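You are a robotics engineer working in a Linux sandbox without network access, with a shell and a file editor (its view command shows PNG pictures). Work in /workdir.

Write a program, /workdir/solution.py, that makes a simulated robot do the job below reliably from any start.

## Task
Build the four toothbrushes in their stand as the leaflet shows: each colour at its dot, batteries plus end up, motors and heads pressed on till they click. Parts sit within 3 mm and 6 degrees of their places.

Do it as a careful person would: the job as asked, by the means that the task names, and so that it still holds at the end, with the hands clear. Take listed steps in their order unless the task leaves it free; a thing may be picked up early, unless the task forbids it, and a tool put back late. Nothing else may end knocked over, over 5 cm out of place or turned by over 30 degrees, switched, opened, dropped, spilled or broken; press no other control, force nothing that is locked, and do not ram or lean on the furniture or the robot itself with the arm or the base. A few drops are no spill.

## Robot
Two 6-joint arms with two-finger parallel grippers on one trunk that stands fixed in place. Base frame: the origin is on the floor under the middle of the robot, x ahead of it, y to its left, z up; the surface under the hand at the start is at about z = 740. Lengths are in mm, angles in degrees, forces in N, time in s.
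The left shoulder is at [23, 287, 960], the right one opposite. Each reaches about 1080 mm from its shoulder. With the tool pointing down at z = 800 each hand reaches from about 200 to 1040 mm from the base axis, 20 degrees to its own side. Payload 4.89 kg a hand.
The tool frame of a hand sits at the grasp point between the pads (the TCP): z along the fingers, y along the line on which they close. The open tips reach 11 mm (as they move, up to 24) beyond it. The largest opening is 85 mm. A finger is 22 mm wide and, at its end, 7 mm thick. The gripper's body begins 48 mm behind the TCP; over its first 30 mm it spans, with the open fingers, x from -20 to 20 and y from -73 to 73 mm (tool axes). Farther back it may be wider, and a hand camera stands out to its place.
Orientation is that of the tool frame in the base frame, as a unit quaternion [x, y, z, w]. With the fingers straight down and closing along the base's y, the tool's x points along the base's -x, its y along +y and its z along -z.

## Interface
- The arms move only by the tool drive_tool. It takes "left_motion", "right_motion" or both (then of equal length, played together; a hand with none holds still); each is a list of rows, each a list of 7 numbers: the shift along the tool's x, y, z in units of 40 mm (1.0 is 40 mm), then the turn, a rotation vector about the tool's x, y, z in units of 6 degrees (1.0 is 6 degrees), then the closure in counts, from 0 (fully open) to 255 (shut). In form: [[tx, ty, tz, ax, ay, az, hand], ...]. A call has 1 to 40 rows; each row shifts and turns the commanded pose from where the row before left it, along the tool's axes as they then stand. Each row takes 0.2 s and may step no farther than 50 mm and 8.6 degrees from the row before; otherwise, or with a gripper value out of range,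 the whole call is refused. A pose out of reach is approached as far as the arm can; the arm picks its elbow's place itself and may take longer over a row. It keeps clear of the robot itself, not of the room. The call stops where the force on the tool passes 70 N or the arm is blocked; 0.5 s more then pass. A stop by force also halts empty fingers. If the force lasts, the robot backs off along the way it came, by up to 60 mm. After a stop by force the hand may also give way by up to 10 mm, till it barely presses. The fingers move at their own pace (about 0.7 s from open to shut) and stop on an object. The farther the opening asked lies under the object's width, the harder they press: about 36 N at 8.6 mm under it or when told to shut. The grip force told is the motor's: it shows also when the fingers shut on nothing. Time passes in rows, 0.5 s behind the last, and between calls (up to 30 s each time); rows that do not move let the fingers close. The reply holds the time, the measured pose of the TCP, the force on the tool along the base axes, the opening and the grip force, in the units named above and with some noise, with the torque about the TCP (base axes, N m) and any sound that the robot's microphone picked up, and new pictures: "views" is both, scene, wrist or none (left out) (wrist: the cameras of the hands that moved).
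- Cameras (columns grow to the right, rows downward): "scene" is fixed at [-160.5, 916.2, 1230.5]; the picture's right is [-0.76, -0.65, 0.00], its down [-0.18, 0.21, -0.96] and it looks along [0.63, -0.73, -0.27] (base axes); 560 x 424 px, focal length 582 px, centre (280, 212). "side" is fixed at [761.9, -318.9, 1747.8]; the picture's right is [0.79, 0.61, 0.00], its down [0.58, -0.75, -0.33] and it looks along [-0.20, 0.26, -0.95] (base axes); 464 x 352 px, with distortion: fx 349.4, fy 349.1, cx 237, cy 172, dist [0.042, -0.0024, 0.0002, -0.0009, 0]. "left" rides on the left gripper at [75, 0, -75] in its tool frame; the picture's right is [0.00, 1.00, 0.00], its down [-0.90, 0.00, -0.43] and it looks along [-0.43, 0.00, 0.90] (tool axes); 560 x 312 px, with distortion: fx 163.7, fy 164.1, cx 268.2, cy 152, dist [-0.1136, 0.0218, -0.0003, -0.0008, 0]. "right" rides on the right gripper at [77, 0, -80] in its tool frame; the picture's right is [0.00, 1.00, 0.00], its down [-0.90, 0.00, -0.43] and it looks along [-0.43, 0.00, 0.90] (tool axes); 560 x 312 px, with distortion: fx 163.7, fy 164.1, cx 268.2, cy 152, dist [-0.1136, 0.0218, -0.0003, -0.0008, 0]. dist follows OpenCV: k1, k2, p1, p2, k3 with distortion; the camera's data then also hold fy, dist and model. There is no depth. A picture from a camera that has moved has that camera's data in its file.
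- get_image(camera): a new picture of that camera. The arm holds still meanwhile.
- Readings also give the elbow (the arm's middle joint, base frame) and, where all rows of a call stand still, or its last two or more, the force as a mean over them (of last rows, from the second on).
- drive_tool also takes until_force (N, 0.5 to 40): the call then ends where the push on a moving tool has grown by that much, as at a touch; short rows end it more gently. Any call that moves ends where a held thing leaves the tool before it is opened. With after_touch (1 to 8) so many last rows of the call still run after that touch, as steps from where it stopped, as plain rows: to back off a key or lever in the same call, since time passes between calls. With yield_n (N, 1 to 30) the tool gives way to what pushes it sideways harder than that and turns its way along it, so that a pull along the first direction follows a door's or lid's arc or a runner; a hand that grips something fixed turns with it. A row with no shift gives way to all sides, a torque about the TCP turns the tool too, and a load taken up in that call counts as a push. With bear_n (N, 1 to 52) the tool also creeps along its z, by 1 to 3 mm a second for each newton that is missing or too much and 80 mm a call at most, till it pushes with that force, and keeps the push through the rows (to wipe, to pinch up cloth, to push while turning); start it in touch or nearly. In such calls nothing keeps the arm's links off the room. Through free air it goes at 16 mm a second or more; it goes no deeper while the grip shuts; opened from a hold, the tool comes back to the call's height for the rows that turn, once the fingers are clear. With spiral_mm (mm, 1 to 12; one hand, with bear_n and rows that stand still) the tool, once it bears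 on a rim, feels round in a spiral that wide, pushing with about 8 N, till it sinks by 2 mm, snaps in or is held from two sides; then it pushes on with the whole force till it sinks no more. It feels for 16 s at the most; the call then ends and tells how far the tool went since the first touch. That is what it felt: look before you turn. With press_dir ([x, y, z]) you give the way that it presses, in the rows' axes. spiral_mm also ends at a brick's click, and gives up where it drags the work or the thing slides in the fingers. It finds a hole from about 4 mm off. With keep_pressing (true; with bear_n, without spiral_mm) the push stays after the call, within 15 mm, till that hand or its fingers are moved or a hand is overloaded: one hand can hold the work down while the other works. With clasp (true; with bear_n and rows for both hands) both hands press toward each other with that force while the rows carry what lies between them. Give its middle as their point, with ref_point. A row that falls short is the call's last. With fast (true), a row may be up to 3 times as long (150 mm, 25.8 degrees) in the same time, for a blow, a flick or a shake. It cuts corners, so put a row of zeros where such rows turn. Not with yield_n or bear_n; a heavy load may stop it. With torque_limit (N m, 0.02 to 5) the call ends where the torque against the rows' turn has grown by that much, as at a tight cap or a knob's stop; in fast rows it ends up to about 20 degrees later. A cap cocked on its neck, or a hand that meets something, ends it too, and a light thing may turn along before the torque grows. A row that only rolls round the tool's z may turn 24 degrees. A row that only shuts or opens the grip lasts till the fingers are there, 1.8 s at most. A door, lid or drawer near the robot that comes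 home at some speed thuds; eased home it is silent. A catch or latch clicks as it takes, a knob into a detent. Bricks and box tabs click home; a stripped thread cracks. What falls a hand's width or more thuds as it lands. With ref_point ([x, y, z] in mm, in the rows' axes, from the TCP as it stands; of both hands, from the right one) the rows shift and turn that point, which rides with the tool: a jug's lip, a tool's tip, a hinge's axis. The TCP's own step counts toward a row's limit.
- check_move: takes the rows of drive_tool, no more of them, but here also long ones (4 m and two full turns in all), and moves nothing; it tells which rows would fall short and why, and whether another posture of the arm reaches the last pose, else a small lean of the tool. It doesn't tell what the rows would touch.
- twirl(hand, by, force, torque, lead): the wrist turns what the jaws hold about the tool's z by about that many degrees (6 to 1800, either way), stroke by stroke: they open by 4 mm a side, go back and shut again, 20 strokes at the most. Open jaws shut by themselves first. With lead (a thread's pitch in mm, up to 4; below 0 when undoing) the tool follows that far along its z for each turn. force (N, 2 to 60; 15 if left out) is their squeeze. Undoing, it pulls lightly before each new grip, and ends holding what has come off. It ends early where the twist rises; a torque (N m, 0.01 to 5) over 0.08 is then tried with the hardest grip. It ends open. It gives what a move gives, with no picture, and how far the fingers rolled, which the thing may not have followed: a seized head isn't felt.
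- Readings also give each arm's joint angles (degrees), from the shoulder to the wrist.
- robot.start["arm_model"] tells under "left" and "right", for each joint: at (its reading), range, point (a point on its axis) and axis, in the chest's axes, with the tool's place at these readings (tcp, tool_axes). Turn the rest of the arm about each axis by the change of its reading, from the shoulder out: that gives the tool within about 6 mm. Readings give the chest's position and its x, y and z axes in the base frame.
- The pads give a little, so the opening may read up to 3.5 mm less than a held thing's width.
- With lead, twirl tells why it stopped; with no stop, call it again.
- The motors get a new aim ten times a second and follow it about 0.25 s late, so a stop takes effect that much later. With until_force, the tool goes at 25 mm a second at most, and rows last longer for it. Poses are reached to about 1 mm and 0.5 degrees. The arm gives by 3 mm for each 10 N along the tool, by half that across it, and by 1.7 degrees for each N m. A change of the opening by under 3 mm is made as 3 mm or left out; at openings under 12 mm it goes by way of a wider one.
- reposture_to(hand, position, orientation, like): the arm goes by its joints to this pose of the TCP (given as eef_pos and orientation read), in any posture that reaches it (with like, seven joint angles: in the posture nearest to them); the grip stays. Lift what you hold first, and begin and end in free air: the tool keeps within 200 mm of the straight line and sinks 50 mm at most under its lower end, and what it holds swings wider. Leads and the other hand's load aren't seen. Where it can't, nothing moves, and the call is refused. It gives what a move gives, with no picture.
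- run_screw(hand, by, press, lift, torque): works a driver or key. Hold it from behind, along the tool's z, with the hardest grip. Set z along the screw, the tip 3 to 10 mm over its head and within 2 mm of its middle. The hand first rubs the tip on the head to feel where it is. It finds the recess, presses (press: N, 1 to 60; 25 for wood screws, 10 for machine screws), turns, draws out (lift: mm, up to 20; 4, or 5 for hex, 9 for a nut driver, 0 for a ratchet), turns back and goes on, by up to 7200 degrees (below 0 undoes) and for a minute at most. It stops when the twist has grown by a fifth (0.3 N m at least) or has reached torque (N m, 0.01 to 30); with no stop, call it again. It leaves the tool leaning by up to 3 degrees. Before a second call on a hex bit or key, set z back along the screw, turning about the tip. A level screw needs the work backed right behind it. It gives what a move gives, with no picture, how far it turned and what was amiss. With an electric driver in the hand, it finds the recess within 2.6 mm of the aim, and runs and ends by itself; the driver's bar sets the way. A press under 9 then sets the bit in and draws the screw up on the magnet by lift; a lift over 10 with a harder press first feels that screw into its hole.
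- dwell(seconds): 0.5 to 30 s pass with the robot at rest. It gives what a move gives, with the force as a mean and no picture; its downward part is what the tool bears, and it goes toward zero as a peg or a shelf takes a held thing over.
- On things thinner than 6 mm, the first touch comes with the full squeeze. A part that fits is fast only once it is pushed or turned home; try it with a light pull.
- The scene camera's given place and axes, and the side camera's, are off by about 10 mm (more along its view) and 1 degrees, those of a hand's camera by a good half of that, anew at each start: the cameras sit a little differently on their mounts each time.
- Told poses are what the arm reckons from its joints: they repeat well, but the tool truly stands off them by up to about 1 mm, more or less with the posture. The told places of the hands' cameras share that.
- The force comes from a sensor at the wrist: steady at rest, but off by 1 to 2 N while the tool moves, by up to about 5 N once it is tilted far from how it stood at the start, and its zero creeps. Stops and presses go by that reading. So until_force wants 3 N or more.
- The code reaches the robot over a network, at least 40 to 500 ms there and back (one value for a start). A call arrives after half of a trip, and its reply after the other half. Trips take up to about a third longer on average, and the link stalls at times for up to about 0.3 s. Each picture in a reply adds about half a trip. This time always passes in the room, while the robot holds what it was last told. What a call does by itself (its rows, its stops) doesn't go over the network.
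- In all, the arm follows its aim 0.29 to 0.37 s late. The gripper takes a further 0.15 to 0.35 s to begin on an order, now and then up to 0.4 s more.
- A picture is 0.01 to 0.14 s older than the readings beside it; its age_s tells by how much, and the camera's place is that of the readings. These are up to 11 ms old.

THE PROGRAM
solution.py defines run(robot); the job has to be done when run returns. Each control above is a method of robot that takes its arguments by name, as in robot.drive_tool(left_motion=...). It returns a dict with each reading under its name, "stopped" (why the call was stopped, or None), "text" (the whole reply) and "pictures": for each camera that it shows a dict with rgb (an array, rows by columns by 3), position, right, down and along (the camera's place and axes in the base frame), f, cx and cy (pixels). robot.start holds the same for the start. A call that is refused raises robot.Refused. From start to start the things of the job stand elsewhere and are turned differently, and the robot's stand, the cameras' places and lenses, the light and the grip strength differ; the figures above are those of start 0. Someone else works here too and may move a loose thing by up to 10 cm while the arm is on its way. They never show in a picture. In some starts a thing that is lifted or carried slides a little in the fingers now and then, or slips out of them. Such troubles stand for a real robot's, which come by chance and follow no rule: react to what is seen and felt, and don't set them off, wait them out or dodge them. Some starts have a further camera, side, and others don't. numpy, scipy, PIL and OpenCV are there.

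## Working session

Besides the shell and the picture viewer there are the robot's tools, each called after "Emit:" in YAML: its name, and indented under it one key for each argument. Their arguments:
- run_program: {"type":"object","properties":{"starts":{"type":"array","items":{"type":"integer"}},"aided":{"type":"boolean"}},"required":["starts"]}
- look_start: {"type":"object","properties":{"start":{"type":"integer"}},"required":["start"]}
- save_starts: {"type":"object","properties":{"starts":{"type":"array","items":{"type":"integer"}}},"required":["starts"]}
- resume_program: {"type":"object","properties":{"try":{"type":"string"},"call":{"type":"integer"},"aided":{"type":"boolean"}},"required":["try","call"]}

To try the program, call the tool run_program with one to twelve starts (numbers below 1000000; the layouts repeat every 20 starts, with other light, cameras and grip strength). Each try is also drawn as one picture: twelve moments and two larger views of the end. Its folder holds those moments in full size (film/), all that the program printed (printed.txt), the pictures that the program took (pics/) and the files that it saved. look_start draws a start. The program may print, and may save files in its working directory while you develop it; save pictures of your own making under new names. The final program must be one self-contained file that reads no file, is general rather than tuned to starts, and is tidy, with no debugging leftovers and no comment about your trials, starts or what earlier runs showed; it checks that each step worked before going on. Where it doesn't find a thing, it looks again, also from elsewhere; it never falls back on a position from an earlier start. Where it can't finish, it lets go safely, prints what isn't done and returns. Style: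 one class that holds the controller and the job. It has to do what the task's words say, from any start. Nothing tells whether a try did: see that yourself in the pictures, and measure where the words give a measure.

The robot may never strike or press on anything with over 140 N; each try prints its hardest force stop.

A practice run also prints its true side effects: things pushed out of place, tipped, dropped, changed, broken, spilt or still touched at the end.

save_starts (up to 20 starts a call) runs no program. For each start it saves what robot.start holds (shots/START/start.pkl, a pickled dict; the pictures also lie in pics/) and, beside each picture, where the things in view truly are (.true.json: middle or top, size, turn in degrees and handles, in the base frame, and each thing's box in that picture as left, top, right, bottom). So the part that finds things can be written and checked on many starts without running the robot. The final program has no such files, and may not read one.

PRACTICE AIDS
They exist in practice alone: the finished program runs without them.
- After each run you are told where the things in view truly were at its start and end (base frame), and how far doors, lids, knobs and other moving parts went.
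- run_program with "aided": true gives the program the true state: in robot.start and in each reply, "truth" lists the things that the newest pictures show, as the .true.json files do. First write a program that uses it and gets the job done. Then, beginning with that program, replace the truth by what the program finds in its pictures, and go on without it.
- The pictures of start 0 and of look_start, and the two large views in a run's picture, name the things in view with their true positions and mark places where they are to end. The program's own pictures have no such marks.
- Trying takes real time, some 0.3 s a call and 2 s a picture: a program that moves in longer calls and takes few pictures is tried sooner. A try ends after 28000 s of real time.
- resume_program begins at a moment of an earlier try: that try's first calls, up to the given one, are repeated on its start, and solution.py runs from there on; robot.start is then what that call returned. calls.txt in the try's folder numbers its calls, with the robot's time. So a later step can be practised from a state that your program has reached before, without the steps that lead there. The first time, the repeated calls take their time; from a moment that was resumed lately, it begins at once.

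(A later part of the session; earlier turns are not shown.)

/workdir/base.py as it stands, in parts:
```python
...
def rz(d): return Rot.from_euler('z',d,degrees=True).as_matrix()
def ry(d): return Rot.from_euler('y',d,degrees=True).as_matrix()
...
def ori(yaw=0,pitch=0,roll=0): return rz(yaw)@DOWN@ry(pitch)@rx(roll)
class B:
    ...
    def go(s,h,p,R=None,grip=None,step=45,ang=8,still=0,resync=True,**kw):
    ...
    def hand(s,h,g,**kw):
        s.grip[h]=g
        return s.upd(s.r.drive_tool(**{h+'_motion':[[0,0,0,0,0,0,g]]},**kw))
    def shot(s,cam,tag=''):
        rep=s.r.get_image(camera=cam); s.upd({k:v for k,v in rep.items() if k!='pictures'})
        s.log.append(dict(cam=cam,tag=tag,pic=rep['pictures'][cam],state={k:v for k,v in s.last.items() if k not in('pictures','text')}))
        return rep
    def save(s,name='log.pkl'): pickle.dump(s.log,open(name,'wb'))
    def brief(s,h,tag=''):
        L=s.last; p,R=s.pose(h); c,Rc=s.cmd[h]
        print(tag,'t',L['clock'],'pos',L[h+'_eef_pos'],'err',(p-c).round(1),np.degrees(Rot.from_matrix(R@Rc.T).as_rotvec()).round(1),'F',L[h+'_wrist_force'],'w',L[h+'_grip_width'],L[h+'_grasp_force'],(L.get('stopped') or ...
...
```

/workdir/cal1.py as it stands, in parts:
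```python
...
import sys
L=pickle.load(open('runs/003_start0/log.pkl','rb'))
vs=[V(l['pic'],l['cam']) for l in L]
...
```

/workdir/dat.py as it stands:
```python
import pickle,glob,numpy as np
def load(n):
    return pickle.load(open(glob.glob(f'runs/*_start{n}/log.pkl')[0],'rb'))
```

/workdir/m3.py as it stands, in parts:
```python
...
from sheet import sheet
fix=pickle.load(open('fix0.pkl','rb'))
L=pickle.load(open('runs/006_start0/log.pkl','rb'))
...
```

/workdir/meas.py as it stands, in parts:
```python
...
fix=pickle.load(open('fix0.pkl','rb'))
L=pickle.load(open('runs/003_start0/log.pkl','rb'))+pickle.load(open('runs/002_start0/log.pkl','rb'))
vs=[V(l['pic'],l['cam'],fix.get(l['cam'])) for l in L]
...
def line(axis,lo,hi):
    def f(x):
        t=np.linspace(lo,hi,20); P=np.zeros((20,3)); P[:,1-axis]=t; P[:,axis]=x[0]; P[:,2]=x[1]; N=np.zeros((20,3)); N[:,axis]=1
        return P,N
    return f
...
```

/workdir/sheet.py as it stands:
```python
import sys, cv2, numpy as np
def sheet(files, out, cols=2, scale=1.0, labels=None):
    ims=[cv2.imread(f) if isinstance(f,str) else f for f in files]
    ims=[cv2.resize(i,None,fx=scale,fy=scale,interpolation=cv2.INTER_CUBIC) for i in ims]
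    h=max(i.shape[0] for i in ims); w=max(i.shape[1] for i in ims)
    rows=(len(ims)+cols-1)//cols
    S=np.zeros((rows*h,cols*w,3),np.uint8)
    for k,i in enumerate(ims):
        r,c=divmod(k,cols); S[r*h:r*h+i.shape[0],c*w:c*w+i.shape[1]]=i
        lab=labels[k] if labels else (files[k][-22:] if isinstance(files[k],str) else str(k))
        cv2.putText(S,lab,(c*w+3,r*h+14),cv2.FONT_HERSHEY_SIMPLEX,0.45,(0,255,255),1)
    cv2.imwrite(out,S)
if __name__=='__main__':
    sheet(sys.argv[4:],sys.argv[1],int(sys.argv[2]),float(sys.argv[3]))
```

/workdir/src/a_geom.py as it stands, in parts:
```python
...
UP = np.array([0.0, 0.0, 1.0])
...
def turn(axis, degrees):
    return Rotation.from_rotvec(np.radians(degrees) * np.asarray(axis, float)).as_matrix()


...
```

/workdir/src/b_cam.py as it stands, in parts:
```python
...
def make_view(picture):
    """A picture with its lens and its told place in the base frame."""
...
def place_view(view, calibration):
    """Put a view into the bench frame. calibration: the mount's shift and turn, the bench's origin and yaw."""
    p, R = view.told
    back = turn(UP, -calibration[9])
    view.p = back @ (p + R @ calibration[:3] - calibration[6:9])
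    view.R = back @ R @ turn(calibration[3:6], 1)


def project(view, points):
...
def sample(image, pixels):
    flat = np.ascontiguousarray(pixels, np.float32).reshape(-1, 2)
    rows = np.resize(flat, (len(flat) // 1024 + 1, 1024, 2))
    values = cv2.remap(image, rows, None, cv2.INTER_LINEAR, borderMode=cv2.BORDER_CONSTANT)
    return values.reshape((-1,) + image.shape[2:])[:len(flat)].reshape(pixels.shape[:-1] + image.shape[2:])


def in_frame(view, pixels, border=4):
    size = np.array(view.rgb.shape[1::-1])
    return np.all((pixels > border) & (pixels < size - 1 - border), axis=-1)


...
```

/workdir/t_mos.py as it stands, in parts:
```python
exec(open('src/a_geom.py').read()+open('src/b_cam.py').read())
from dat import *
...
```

View /workdir/v/a.png

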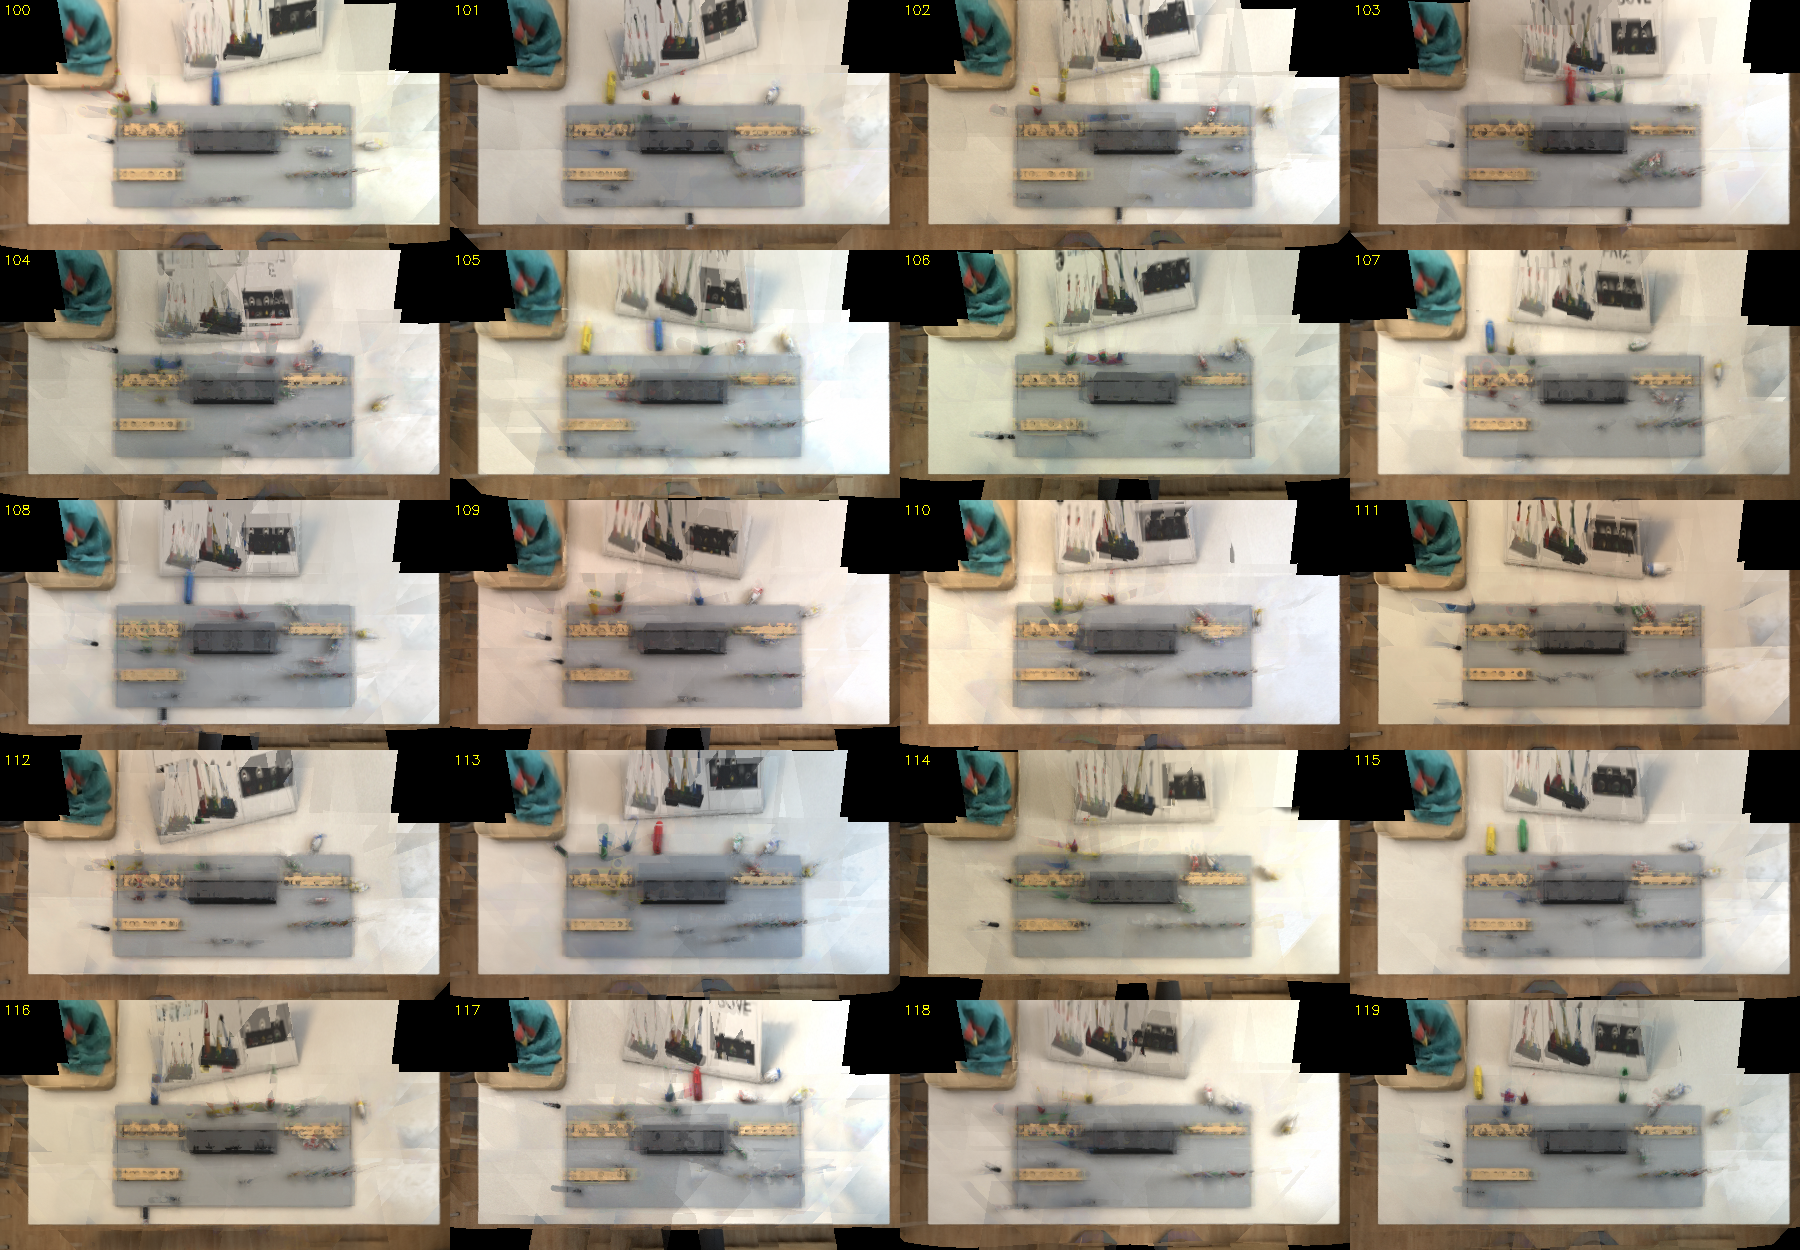

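```bash
cd /workdir && cat > t_leaf.py <<'E'
exec(open('src/a_geom.py').read()+open('src/b_cam.py').read())
from dat import *
from sheet import sheet
from scipy.optimize import minimize
import warnings; warnings.simplefilter('ignore')
fix=pickle.load(open('fix0.pkl','rb'))
L=pickle.load(open('runs/002_start0/log.pkl','rb'))+pickle.load(open('runs/003_start0/log.pkl','rb'))
vs=[]
for l in L:
    if l['cam'] in fix:
        v=make_view(l['pic']); place_view(v,np.r_[fix[l['cam']],669.35,9.4,752,0]); vs.append(v)
def plane(x,us,ts):
    U,T=np.meshgrid(us,ts); R=turn(UP,x[1]); a=np.radians(x[2])
    return (np.stack([T*np.sin(a),U,T*np.cos(a)],-1)@R.T+[x[0],0,-12]).astype(np.float32)
def stack(x,us,ts,vs):
    G=plane(x,us,ts); A=[]
    for v in vs:
        u=project(v,G); ok=in_frame(v,u)&((u[...,1]<165)|((abs(u[...,0]-275)<45)&(u[...,1]<255)))&(((G-v.p)@v.R)[...,2]>50)
        a=sample(v.rgb,u).astype(np.float32); a[~ok]=np.nan; A.append(a)
    return np.array(A)
def cost(x):
    A=stack(x,np.arange(-200,100,3.),np.arange(10,230,3.),vs)[...,1]
    A=A/np.nanpercentile(A.reshape(len(A),-1),75,axis=1)[:,None,None]
    return np.nanmean(np.abs(A-np.nanmedian(A,0)))
best=min(([x,y,l] for x in (190,200,210) for y in (-9,-6) for l in (20,30,40,50)),key=cost)
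r=minimize(cost,best,method='Nelder-Mead',options=dict(xatol=.1,fatol=1e-5,initial_simplex=np.array(best)+np.r_[np.zeros((1,3)),np.diag([4,2,4])])); print(best,r.x,r.fun)
us=np.arange(220,-330,-.5); ts=np.arange(360,-20,-.5)
sel=[v for v in vs if v.R[0,2]>.5] or vs
im=np.nan_to_num(np.nanmedian(stack(r.x,us,ts,sel),0)).astype(np.uint8)[...,::-1].copy()
for u in range(-300,220,50): cv2.line(im,(int((220-u)*2),0),(int((220-u)*2),760),(0,0,255)); cv2.putText(im,str(u),(int((220-u)*2),12),0,.45,(0,0,255))
for t in range(0,360,50): cv2.line(im,(0,int((360-t)*2)),(1100,int((360-t)*2)),(0,0,255)); cv2.putText(im,str(t),(0,int((360-t)*2)),0,.45,(0,0,255))
cv2.imwrite('v/a.png',im)
E
python3 t_leaf.py
```

```text
[200, -6, 40] [206.200051    11.19919363  28.07141841] 0.06009712815284729
```

View /workdir/v/a.png

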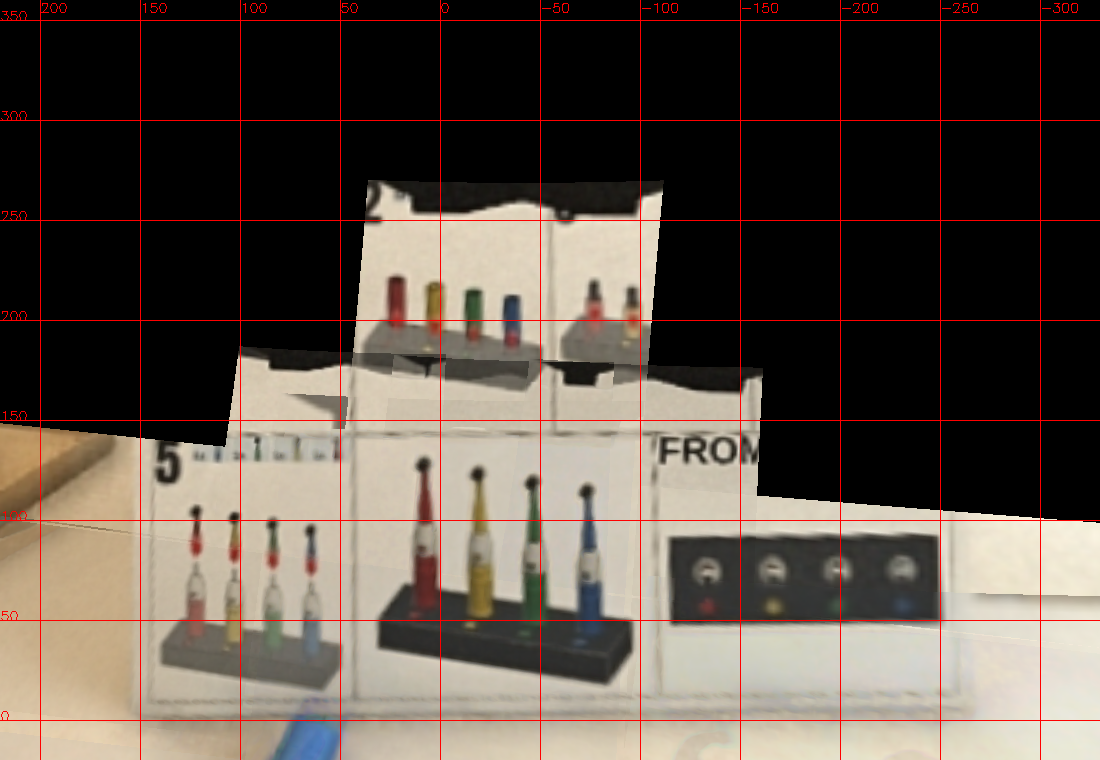

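```bash
cd /workdir
cat > t_look.py <<'E'
exec(open('src/a_geom.py').read()+open('src/b_cam.py').read())
from dat import *
from sheet import sheet
cals=pickle.load(open('cals.pkl','rb'))
ims=[];labs=[]
for n in range(100,120):
    D=load(n)
    for t in D['things']:
        if 'barrel' in t['name'] and t['tilt']>45:
            c=np.array(t['centre'])-D['O']; best=[]
            for l in D['log']:
                v=make_view(l['pic']); place_view(v,cals[n][l['cam']]); e=c-[37.5,0,0]; u=project(v,e); d=v.p-e
                if in_frame(v,u,15) and (u[1]<165): best.append((-d[0]/np.linalg.norm(d)**2.5,v,u))
            best.sort(key=lambda b:-b[0])
            for _,v,u in best[:2]:
                ims.append(cv2.getRectSubPix(v.rgb,(50,50),tuple(map(float,u)))[...,::-1]); labs.append(f"{n} y{t['yaw']:.0f}")
sheet(ims,'v/a.png',8,4.0,labs)
E
python3 t_look.py; ls runs/005_start0/pics runs/006_start0/pics runs/005_start0/film
```

```text
runs/005_start0/film:
00_0s.png
01_14s.png
02_19s.png
03_31s.png
04_38s.png
05_66s.png
06_72s.png
07_99s.png
08_106s.png
09_122s.png
10_129s.png
11_133s.png

runs/005_start0/pics:
000_left.json
000_left.png
000_right.json
000_right.png
000_scene.json
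000_scene.png
000_side.json
000_side.png
027_left.json
027_left.png
059_right.json
059_right.png
062_right.json
062_right.png
064_right.json
064_right.png
066_right.json
066_right.png
071_right.json
071_right.png
075_right.json
075_right.png
077_right.json
077_right.png
079_scene.json
079_scene.png

runs/006_start0/pics:
084_right.json
084_right.png
088_right.json
088_right.png
093_right.json
093_right.png
098_right.json
098_right.png
102_right.json
102_right.png
106_right.json
106_right.png
109_right.json
109_right.png
111_right.json
111_right.png
118_right.json
118_right.png
122_right.json
122_right.png
125_right.json
125_right.png
130_right.json
130_right.png
134_right.json
134_right.png
139_right.json
139_right.png
143_right.json
143_right.png
```

View /workdir/v/a.png

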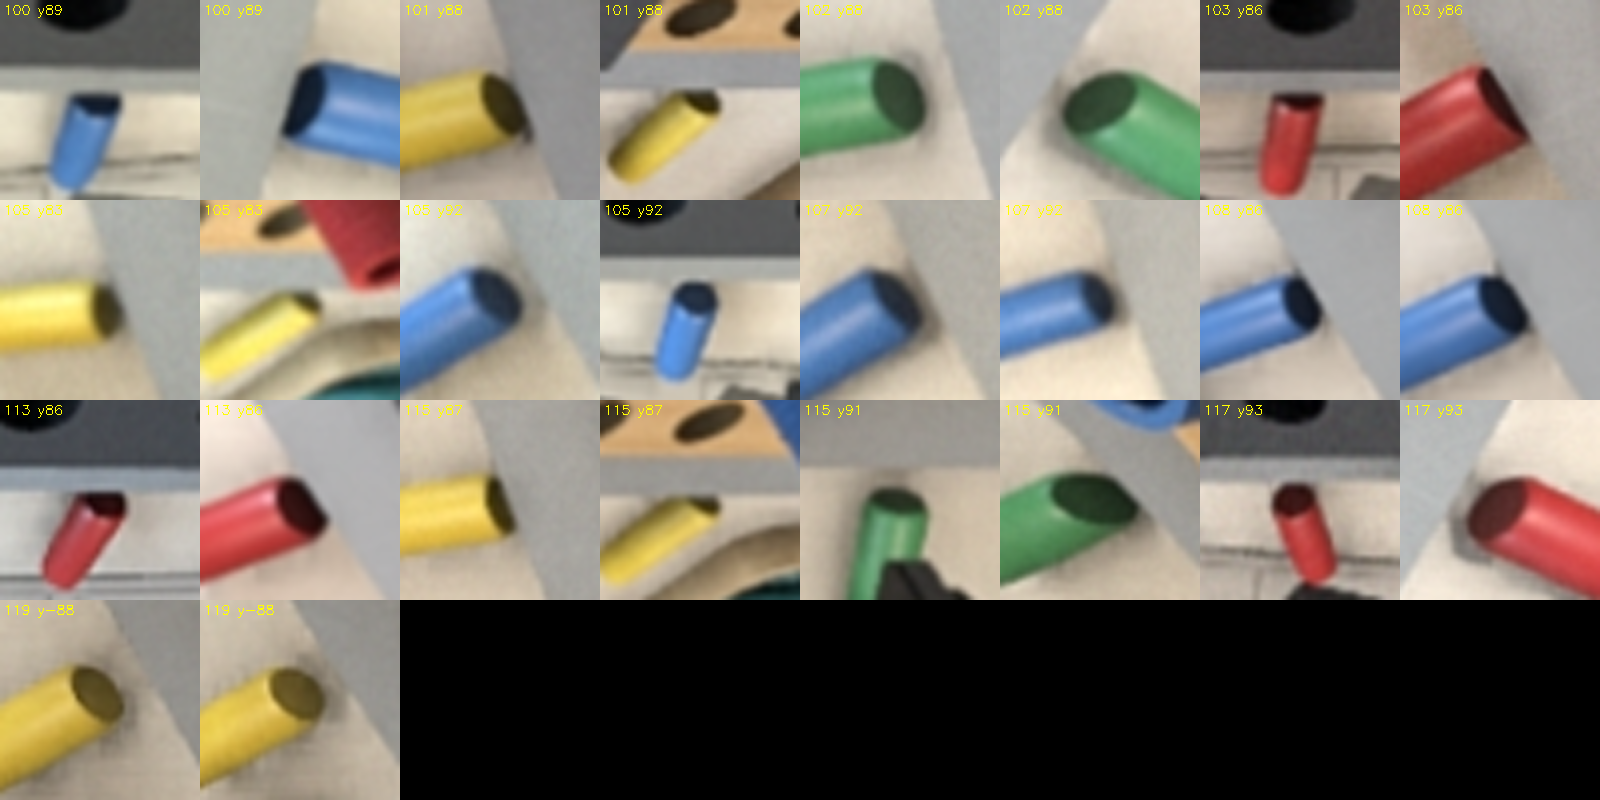

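```bash
cd /workdir && cat > exp9.py <<'E'
def run(robot):
    b=B(robot)
    b.go('left',[560,330,1000],ori(90)); 
    b.go('right',[560,-10,1020],ori(0))
    def look(tag):
        b.shot('left',tag)
    # left camera looks sideways at the right hand
    R=ori(90,-50); b.go('left',np.array([560,215,1080])-R@[75,0,-75]+[0,0,0],R) if False else None
    R=ori(-90,0)
    b.go('left',[560,380,1020],ori(0)); b.go('left',[560,380,1020],ori(-90))
    R=ori(-90,-60); print(R@[75,0,-75], R@[-.43,0,.9])
    R=ori(-90,0)@ry(-55); print(R@[75,0,-75], R@[-.43,0,.9])
    b.go('left',[560,380,1020],ori(0)); b.go('left',[560,380,1020],ori(90))
    R=ori(90,0); print(R@[75,0,-75], R@[-.43,0,.9])
    b.save()
E
python3 -c "
from base import *
for y,p in ((90,0),(90,60),(90,-60),(-90,60),(-90,-60),(90,90),(90,-90)):
    R=ori(y,p); print(y,p,'cam',(R@[75,0,-75]).round(),'look',(R@[-.43,0,.9]).round(2),'z',R[:,2].round(2))
import pickle
s=pickle.load(open('shots/0/start.pkl','rb')); print(s['arm_model'])
"
```

```text
90 0 cam [ -0. -75.  75.] look [ 0.    0.43 -0.9 ] z [ 0.  0. -1.]
90 60 cam [  0.  27. 102.] look [-0.   -0.56 -0.82] z [-0.   -0.87 -0.5 ]
90 -60 cam [  -0. -102.  -27.] look [ 0.    0.99 -0.08] z [ 0.    0.87 -0.5 ]
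-90 60 cam [  0. -27. 102.] look [-0.    0.56 -0.82] z [-0.    0.87 -0.5 ]
-90 -60 cam [ -0. 102. -27.] look [ 0.   -0.99 -0.08] z [ 0.   -0.87 -0.5 ]
90 90 cam [ 0. 75. 75.] look [-0.   -0.9  -0.43] z [-0. -1. -0.]
90 -90 cam [ -0. -75. -75.] look [0.   0.9  0.43] z [ 0.  1. -0.]
{'left': {'at': [15.38, 9.24, 0.01, 101.28, 110.54, 90.02, 15.39], 'range': [[-170.0, 170.0], [-95.0, 112.0], [0.0, 0.0], [2.0, 164.0], [-66.0, 273.0], [-170.0, 170.0], [-175.0, 175.0]], 'point': [[60.0, 420.0, 0.0], [23.4, 286.9, 0.0], [23.4, 286.9, 0.0], [124.0, 395.1, 419.5], [477.9, 297.7, 282.0], [444.2, 175.3, 282.0], [540.7, 148.8, 182.1]], 'axis': [[0.0, 0.0, -1.0], [0.2653, 0.9642, 0.0], [0.0, 0.0, 0.0], [0.2653, 0.9642, 0.0], [-0.2653, -0.9642, 0.0], [0.9642, -0.2653, 0.0002], [-0.0003, -0.0003, 1.0]], 'slides': [False, False, False, False, False, False, False], 'tcp': [540.7, 148.9, 40.0], 'tool_axes': [[-1.0, -0.0001, -0.0003], [-0.0001, 1.0, 0.0003], [0.0003, 0.0003, -1.0]]}, 'right': {'at': [1.35, -8.01, 0.0, 103.12, 95.11, 89.98, 1.34], 'range': [[-170.0, 170.0], [-95.0, 112.0], [0.0, 0.0], [2.0, 164.0], [-66.0, 273.0], [-170.0, 170.0], [-175.0, 175.0]], 'point': [[60.0, -420.0, 0.0], [56.8, -282.0, 0.0], [56.8, -282.0, 0.0], [0.6, -414.4, 420.9], [391.0, -405.2, 386.0], [388.0, -278.3, 386.0], [488.0, -275.9, 286.0]], 'axis': [[0.0, 0.0, 1.0], [-0.0235, 0.9997, 0.0], [0.0, 0.0, 0.0], [-0.0235, 0.9997, 0.0], [0.0235, -0.9997, 0.0], [-0.9997, -0.0235, 0.0], [0.0, 0.0003, -1.0]], 'slides': [False, False, False, False, False, False, False], 'tcp': [488.0, -275.8, 143.9], 'tool_axes': [[-1.0, -0.0001, 0.0], [-0.0001, 1.0, 0.0003], [0.0, 0.0003, -1.0]]}}
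```

```bash
cd /workdir && cat > exp9.py <<'E'
def run(robot):
    b=B(robot)
    b.go('left',[560,330,1080],ori(0)); 
    b.go('right',[520,-200,1000],ori(-90,0)); R=ori(-90,90); b.go('right',[520,0,900],R); b.brief('right')
    b.go('left',[585,-40,1060],ori(0)); b.brief('left'); b.shot('left','open')
    b.hand('right',150); b.shot('left','35')
    b.hand('right',215); b.shot('left','13')
    b.go('right',[520,0,900],R@rz(90)); b.brief('right'); 
    b.go('left',[560,-60,1030],ori(0)); b.shot('left','side')
    b.go('left',[560,-160,1060],ori(0)); b.shot('left','side2')
    b.go('right',[520,0,900],R@rz(180)); b.brief('right');
    b.go('left',[560,-30,1000],ori(0));  b.shot('left','under')
    b.hand('right',120); b.shot('left','45')
    b.save()
E
cat base.py exp9.py > solution.py
```

```text
(no output)
```

Emit:
run_program:
  starts: [0]

```text
start 0: the program ran to its end; ended at 30 s after 22 calls; force stops 0; side effects: none; picture: runs/012_start0/film.png
truly, at the start (base frame, mm): toothbrush barrel middle [793.0, 332.0, 777.0], turned -97.0 degrees; toothbrush battery middle [597.0, 168.0, 777.0], turned 175.0 degrees; toothbrush barrel middle [744.0, 321.0, 789.0], turned -111.0 degrees; toothbrush battery middle [495.0, -2.0, 777.0], turned -163.0 degrees; toothbrush barrel middle [753.0, 249.0, 789.0], turned 158.0 degrees; toothbrush battery middle [664.0, 373.0, 765.0], turned 137.0 degrees; toothbrush barrel middle [811.0, 64.0, 752.0], turned 89.0 degrees; toothbrush battery middle [491.0, 66.0, 777.0], turned 94.0 degrees; red banded motor middle [744.0, -225.0, 766.0], turned -5.0 degrees; brush head middle [559.0, -305.0, 790.0], turned -90.0 degrees; yellow banded motor middle [651.0, -392.0, 752.0], turned 90.0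 degrees; brush head middle [559.0, -155.0, 790.0], turned -90.0 degrees; green banded motor middle [754.0, -160.0, 764.0], turned 113.0 degrees; brush head middle [559.0, -255.0, 790.0], turned -90.0 degrees; blue banded motor middle [629.0, -241.0, 764.0], turned -8.0 degrees; brush head middle [559.0, -205.0, 790.0], turned -90.0 degrees
truly, at the end (base frame, mm): toothbrush barrel middle [793.0, 332.0, 777.0], turned -97.0 degrees; toothbrush battery middle [597.0, 168.0, 777.0], turned 175.0 degrees; toothbrush barrel middle [744.0, 321.0, 789.0], turned -111.0 degrees; toothbrush battery middle [495.0, -2.0, 777.0], turned -163.0 degrees; toothbrush barrel middle [753.0, 249.0, 789.0], turned 158.0 degrees; toothbrush battery middle [664.0, 373.0, 765.0], turned 137.0 degrees; toothbrush barrel middle [811.0, 64.0, 752.0], turned 89.0 degrees; toothbrush battery middle [491.0, 66.0, 777.0], turned 94.0 degrees; red banded motor middle [744.0, -226.0, 766.0], turned -71.0 degrees; brush head middle [559.0, -305.0, 790.0], turned -90.0 degrees; yellow banded motor middle [651.0, -392.0, 752.0], turned 90.0 degrees; brush head middle [559.0, -155.0, 790.0], turned -90.0 degrees; green banded motor middle [754.0, -160.0, 764.0], turned 113.0 degrees; brush head middle [559.0, -255.0, 790.0], turned -90.0 degrees; blue banded motor middle [629.0, -241.0, 764.0], turned -8.0 degrees; brush head middle [559.0, -205.0, 790.0], turned -90.0 degrees
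resync [-0.3 -5.2  2.3]
 t 9.9 pos [520.2, -1.6, 903.6] err [0.4 1.1 2.4] [-1.4  0.6 -0.1] F [-0.9, 0.2, -0.5] w 85.3 0.0 stopped in row 1 (right hand): the arm was blocked; the comm
 t 12.6 pos [585.2, -39.8, 1059.7] err [ 0.2  0.2 -0.3] [0.2 0.  0. ] F [-0.3, 0.3, -0.1] w 85.3 0.0 
resync [ 0.8 -4.1  2.7]
 t 19.9 pos [520.3, -4.7, 902.4] err [ 0.3 -4.7  2.4] [ -2.2 -55.7   2.4] F [-1.1, -0.4, -0.2] w 13.3 0.0 
resync [ 0.5 -6.2  2.8]
 t 25.7 pos [521.3, -8.3, 902.3] err [ 1.3 -8.3  2.3] [   0.7 -122.6    5.2] F [-0.4, -0.3, -0.2] w 13.3 0.1
```

```bash
cd /workdir && cat runs/012_start0/calls.txt | cut -c1-220 | head -24 && python3 -c "
import pickle
from sheet import sheet
L=pickle.load(open('runs/012_start0/log.pkl','rb'))
for l in L: print(l['tag'],l['state']['right_joint angles'],l['state']['right_elbow'])
sheet([l['pic']['rgb'][:230,120:420,::-1] for l in L],'v/a.png',3,2.0,[l['tag'] for l in L])"
```

```text
1 1.9 s drive_tool
2 5.2 s drive_tool
3 8.7 s drive_tool
4 9.9 s drive_tool
5 12.6 s drive_tool
6 12.8 s get_image
7 14.7 s drive_tool
8 15.0 s get_image
9 16.6 s drive_tool
10 16.9 s get_image
11 18.7 s drive_tool
12 19.9 s drive_tool
13 20.9 s drive_tool
14 21.2 s get_image
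15 22.7 s drive_tool
16 23.0 s get_image
17 24.4 s drive_tool
18 25.7 s drive_tool
19 27.3 s drive_tool
20 27.6 s get_image
21 29.2 s drive_tool
22 29.5 s get_image
open [5.2, 56.7, 0.0, 109.5, 241.7, 5.5, 166.1] [412.9, -381.1, 1192.9]
35 [5.2, 56.7, 0.0, 109.5, 241.6, 5.6, 166.0] [412.9, -381.1, 1192.9]
13 [5.2, 56.7, 0.0, 109.5, 241.6, 5.6, 166.0] [412.9, -381.1, 1192.9]
side [4.8, 52.2, 0.0, 116.0, 219.7, 4.7, 175.8] [393.9, -385.0, 1221.0]
side2 [4.8, 52.2, 0.0, 116.0, 219.8, 4.7, 175.9] [394.1, -385.0, 1220.1]
under [4.4, 46.6, 0.0, 120.6, 195.1, 3.8, 175.3] [367.0, -389.0, 1252.0]
45 [4.4, 46.6, 0.0, 120.6, 195.0, 3.8, 175.2] [367.0, -389.0, 1252.0]
```

View /workdir/v/a.png

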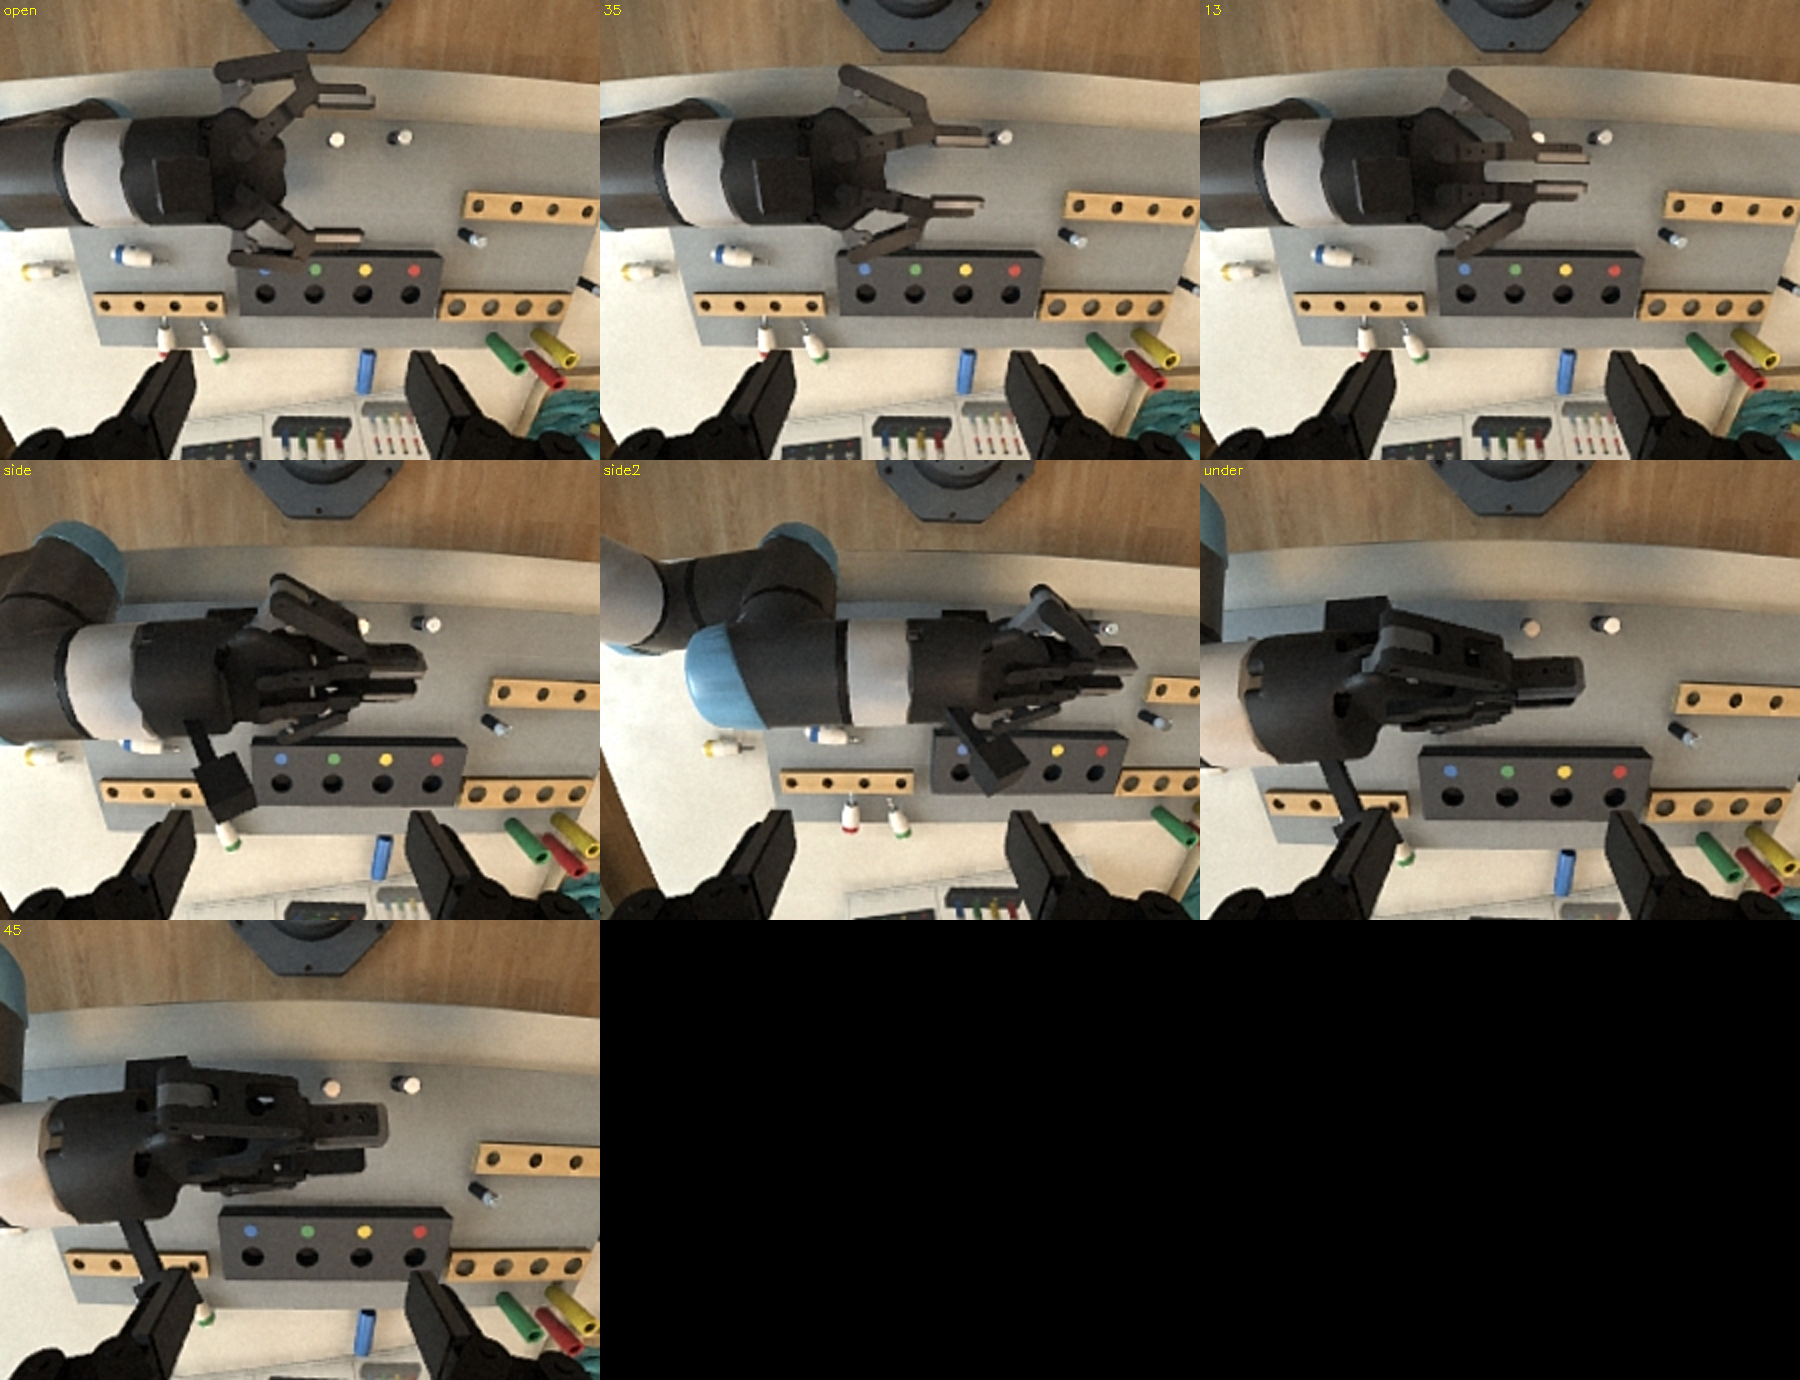

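View /workdir/runs/012_start0/film.png

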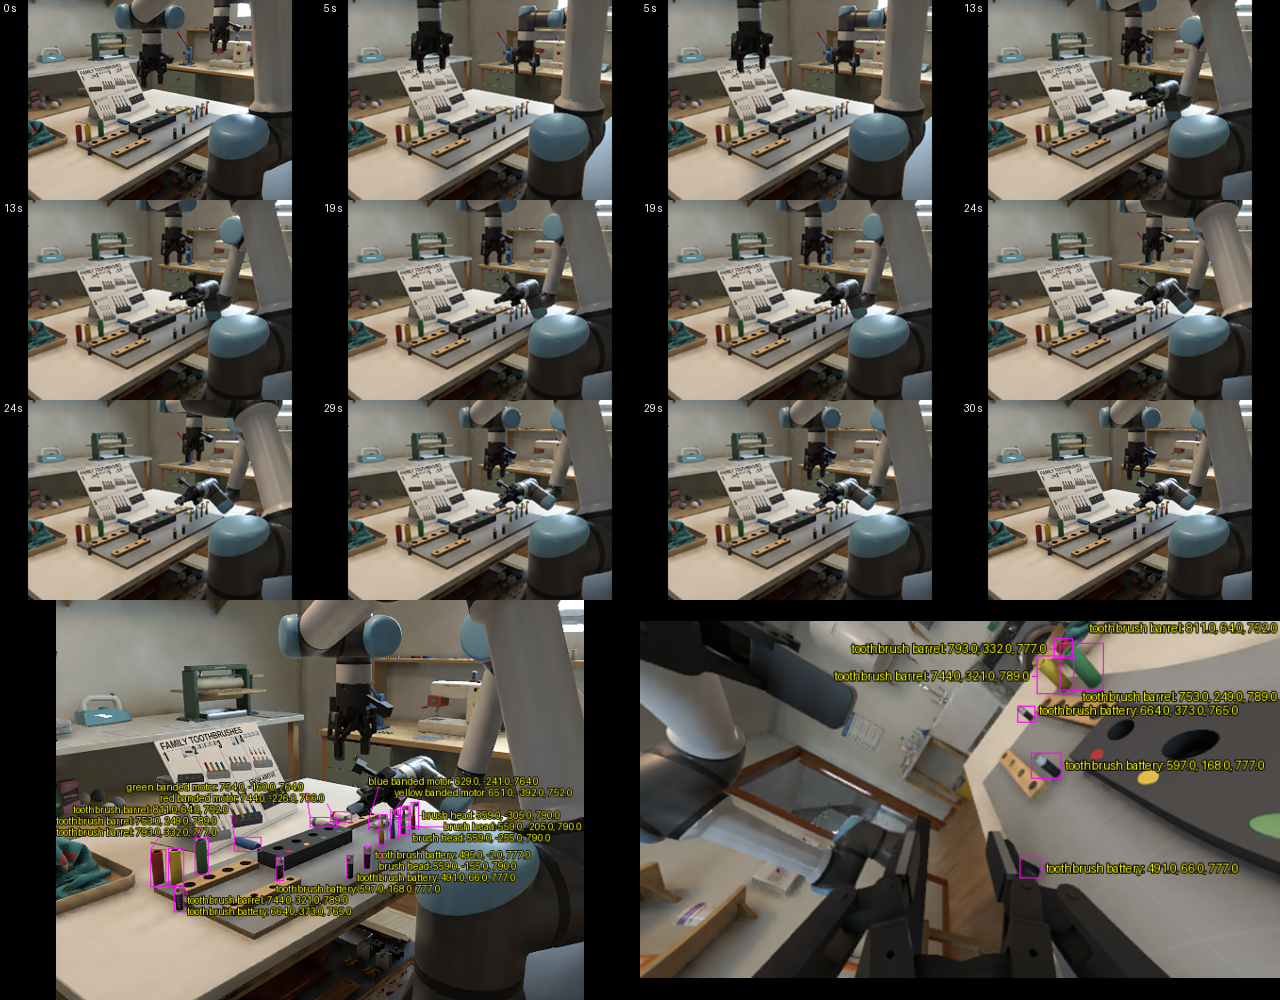

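```bash
cd /workdir && cat > t_look.py <<'E'
exec(open('src/a_geom.py').read()+open('src/b_cam.py').read())
import pickle
from sheet import sheet
fix=pickle.load(open('fix0.pkl','rb'))
L=pickle.load(open('runs/012_start0/log.pkl','rb')); ims=[]
for i,pl in ((0,1),(1,1),(2,1),(3,0),(4,0),(6,0)):
    l=L[i]; v=make_view(l['pic']); place_view(v,np.r_[fix['left'],0,0,0,0]); p=np.array(l['state']['right_eef_pos']); R=Rotation.from_quat(l['state']['right_orientation']).as_matrix()
    Z,Y=np.meshgrid(np.arange(-260,40,.5),np.arange(-115,115,.5)); G=p+Z[...,None]*R[:,2]+Y[...,None]*R[:,pl]
    im=sample(v.rgb,project(v,G))[...,::-1]; im=(255*(im/255)**.55).astype(np.uint8).copy()
    for z in range(-260,40,20): cv2.line(im,((z+260)*2,0),((z+260)*2,460),(0,0,255) if z%100==0 else (0,200,255)); cv2.putText(im,str(z),((z+260)*2,455),0,.35,(0,0,255))
    for y in range(-100,115,20): cv2.line(im,(0,(y+115)*2),(600,(y+115)*2),(0,0,255) if y==0 else (0,200,255)); cv2.putText(im,str(y),(570,(y+115)*2),0,.35,(0,0,255))
    ims.append(im)
sheet(ims,'v/a.png',3,1.0)
E
python3 t_look.py
```

```text
(no output)
```

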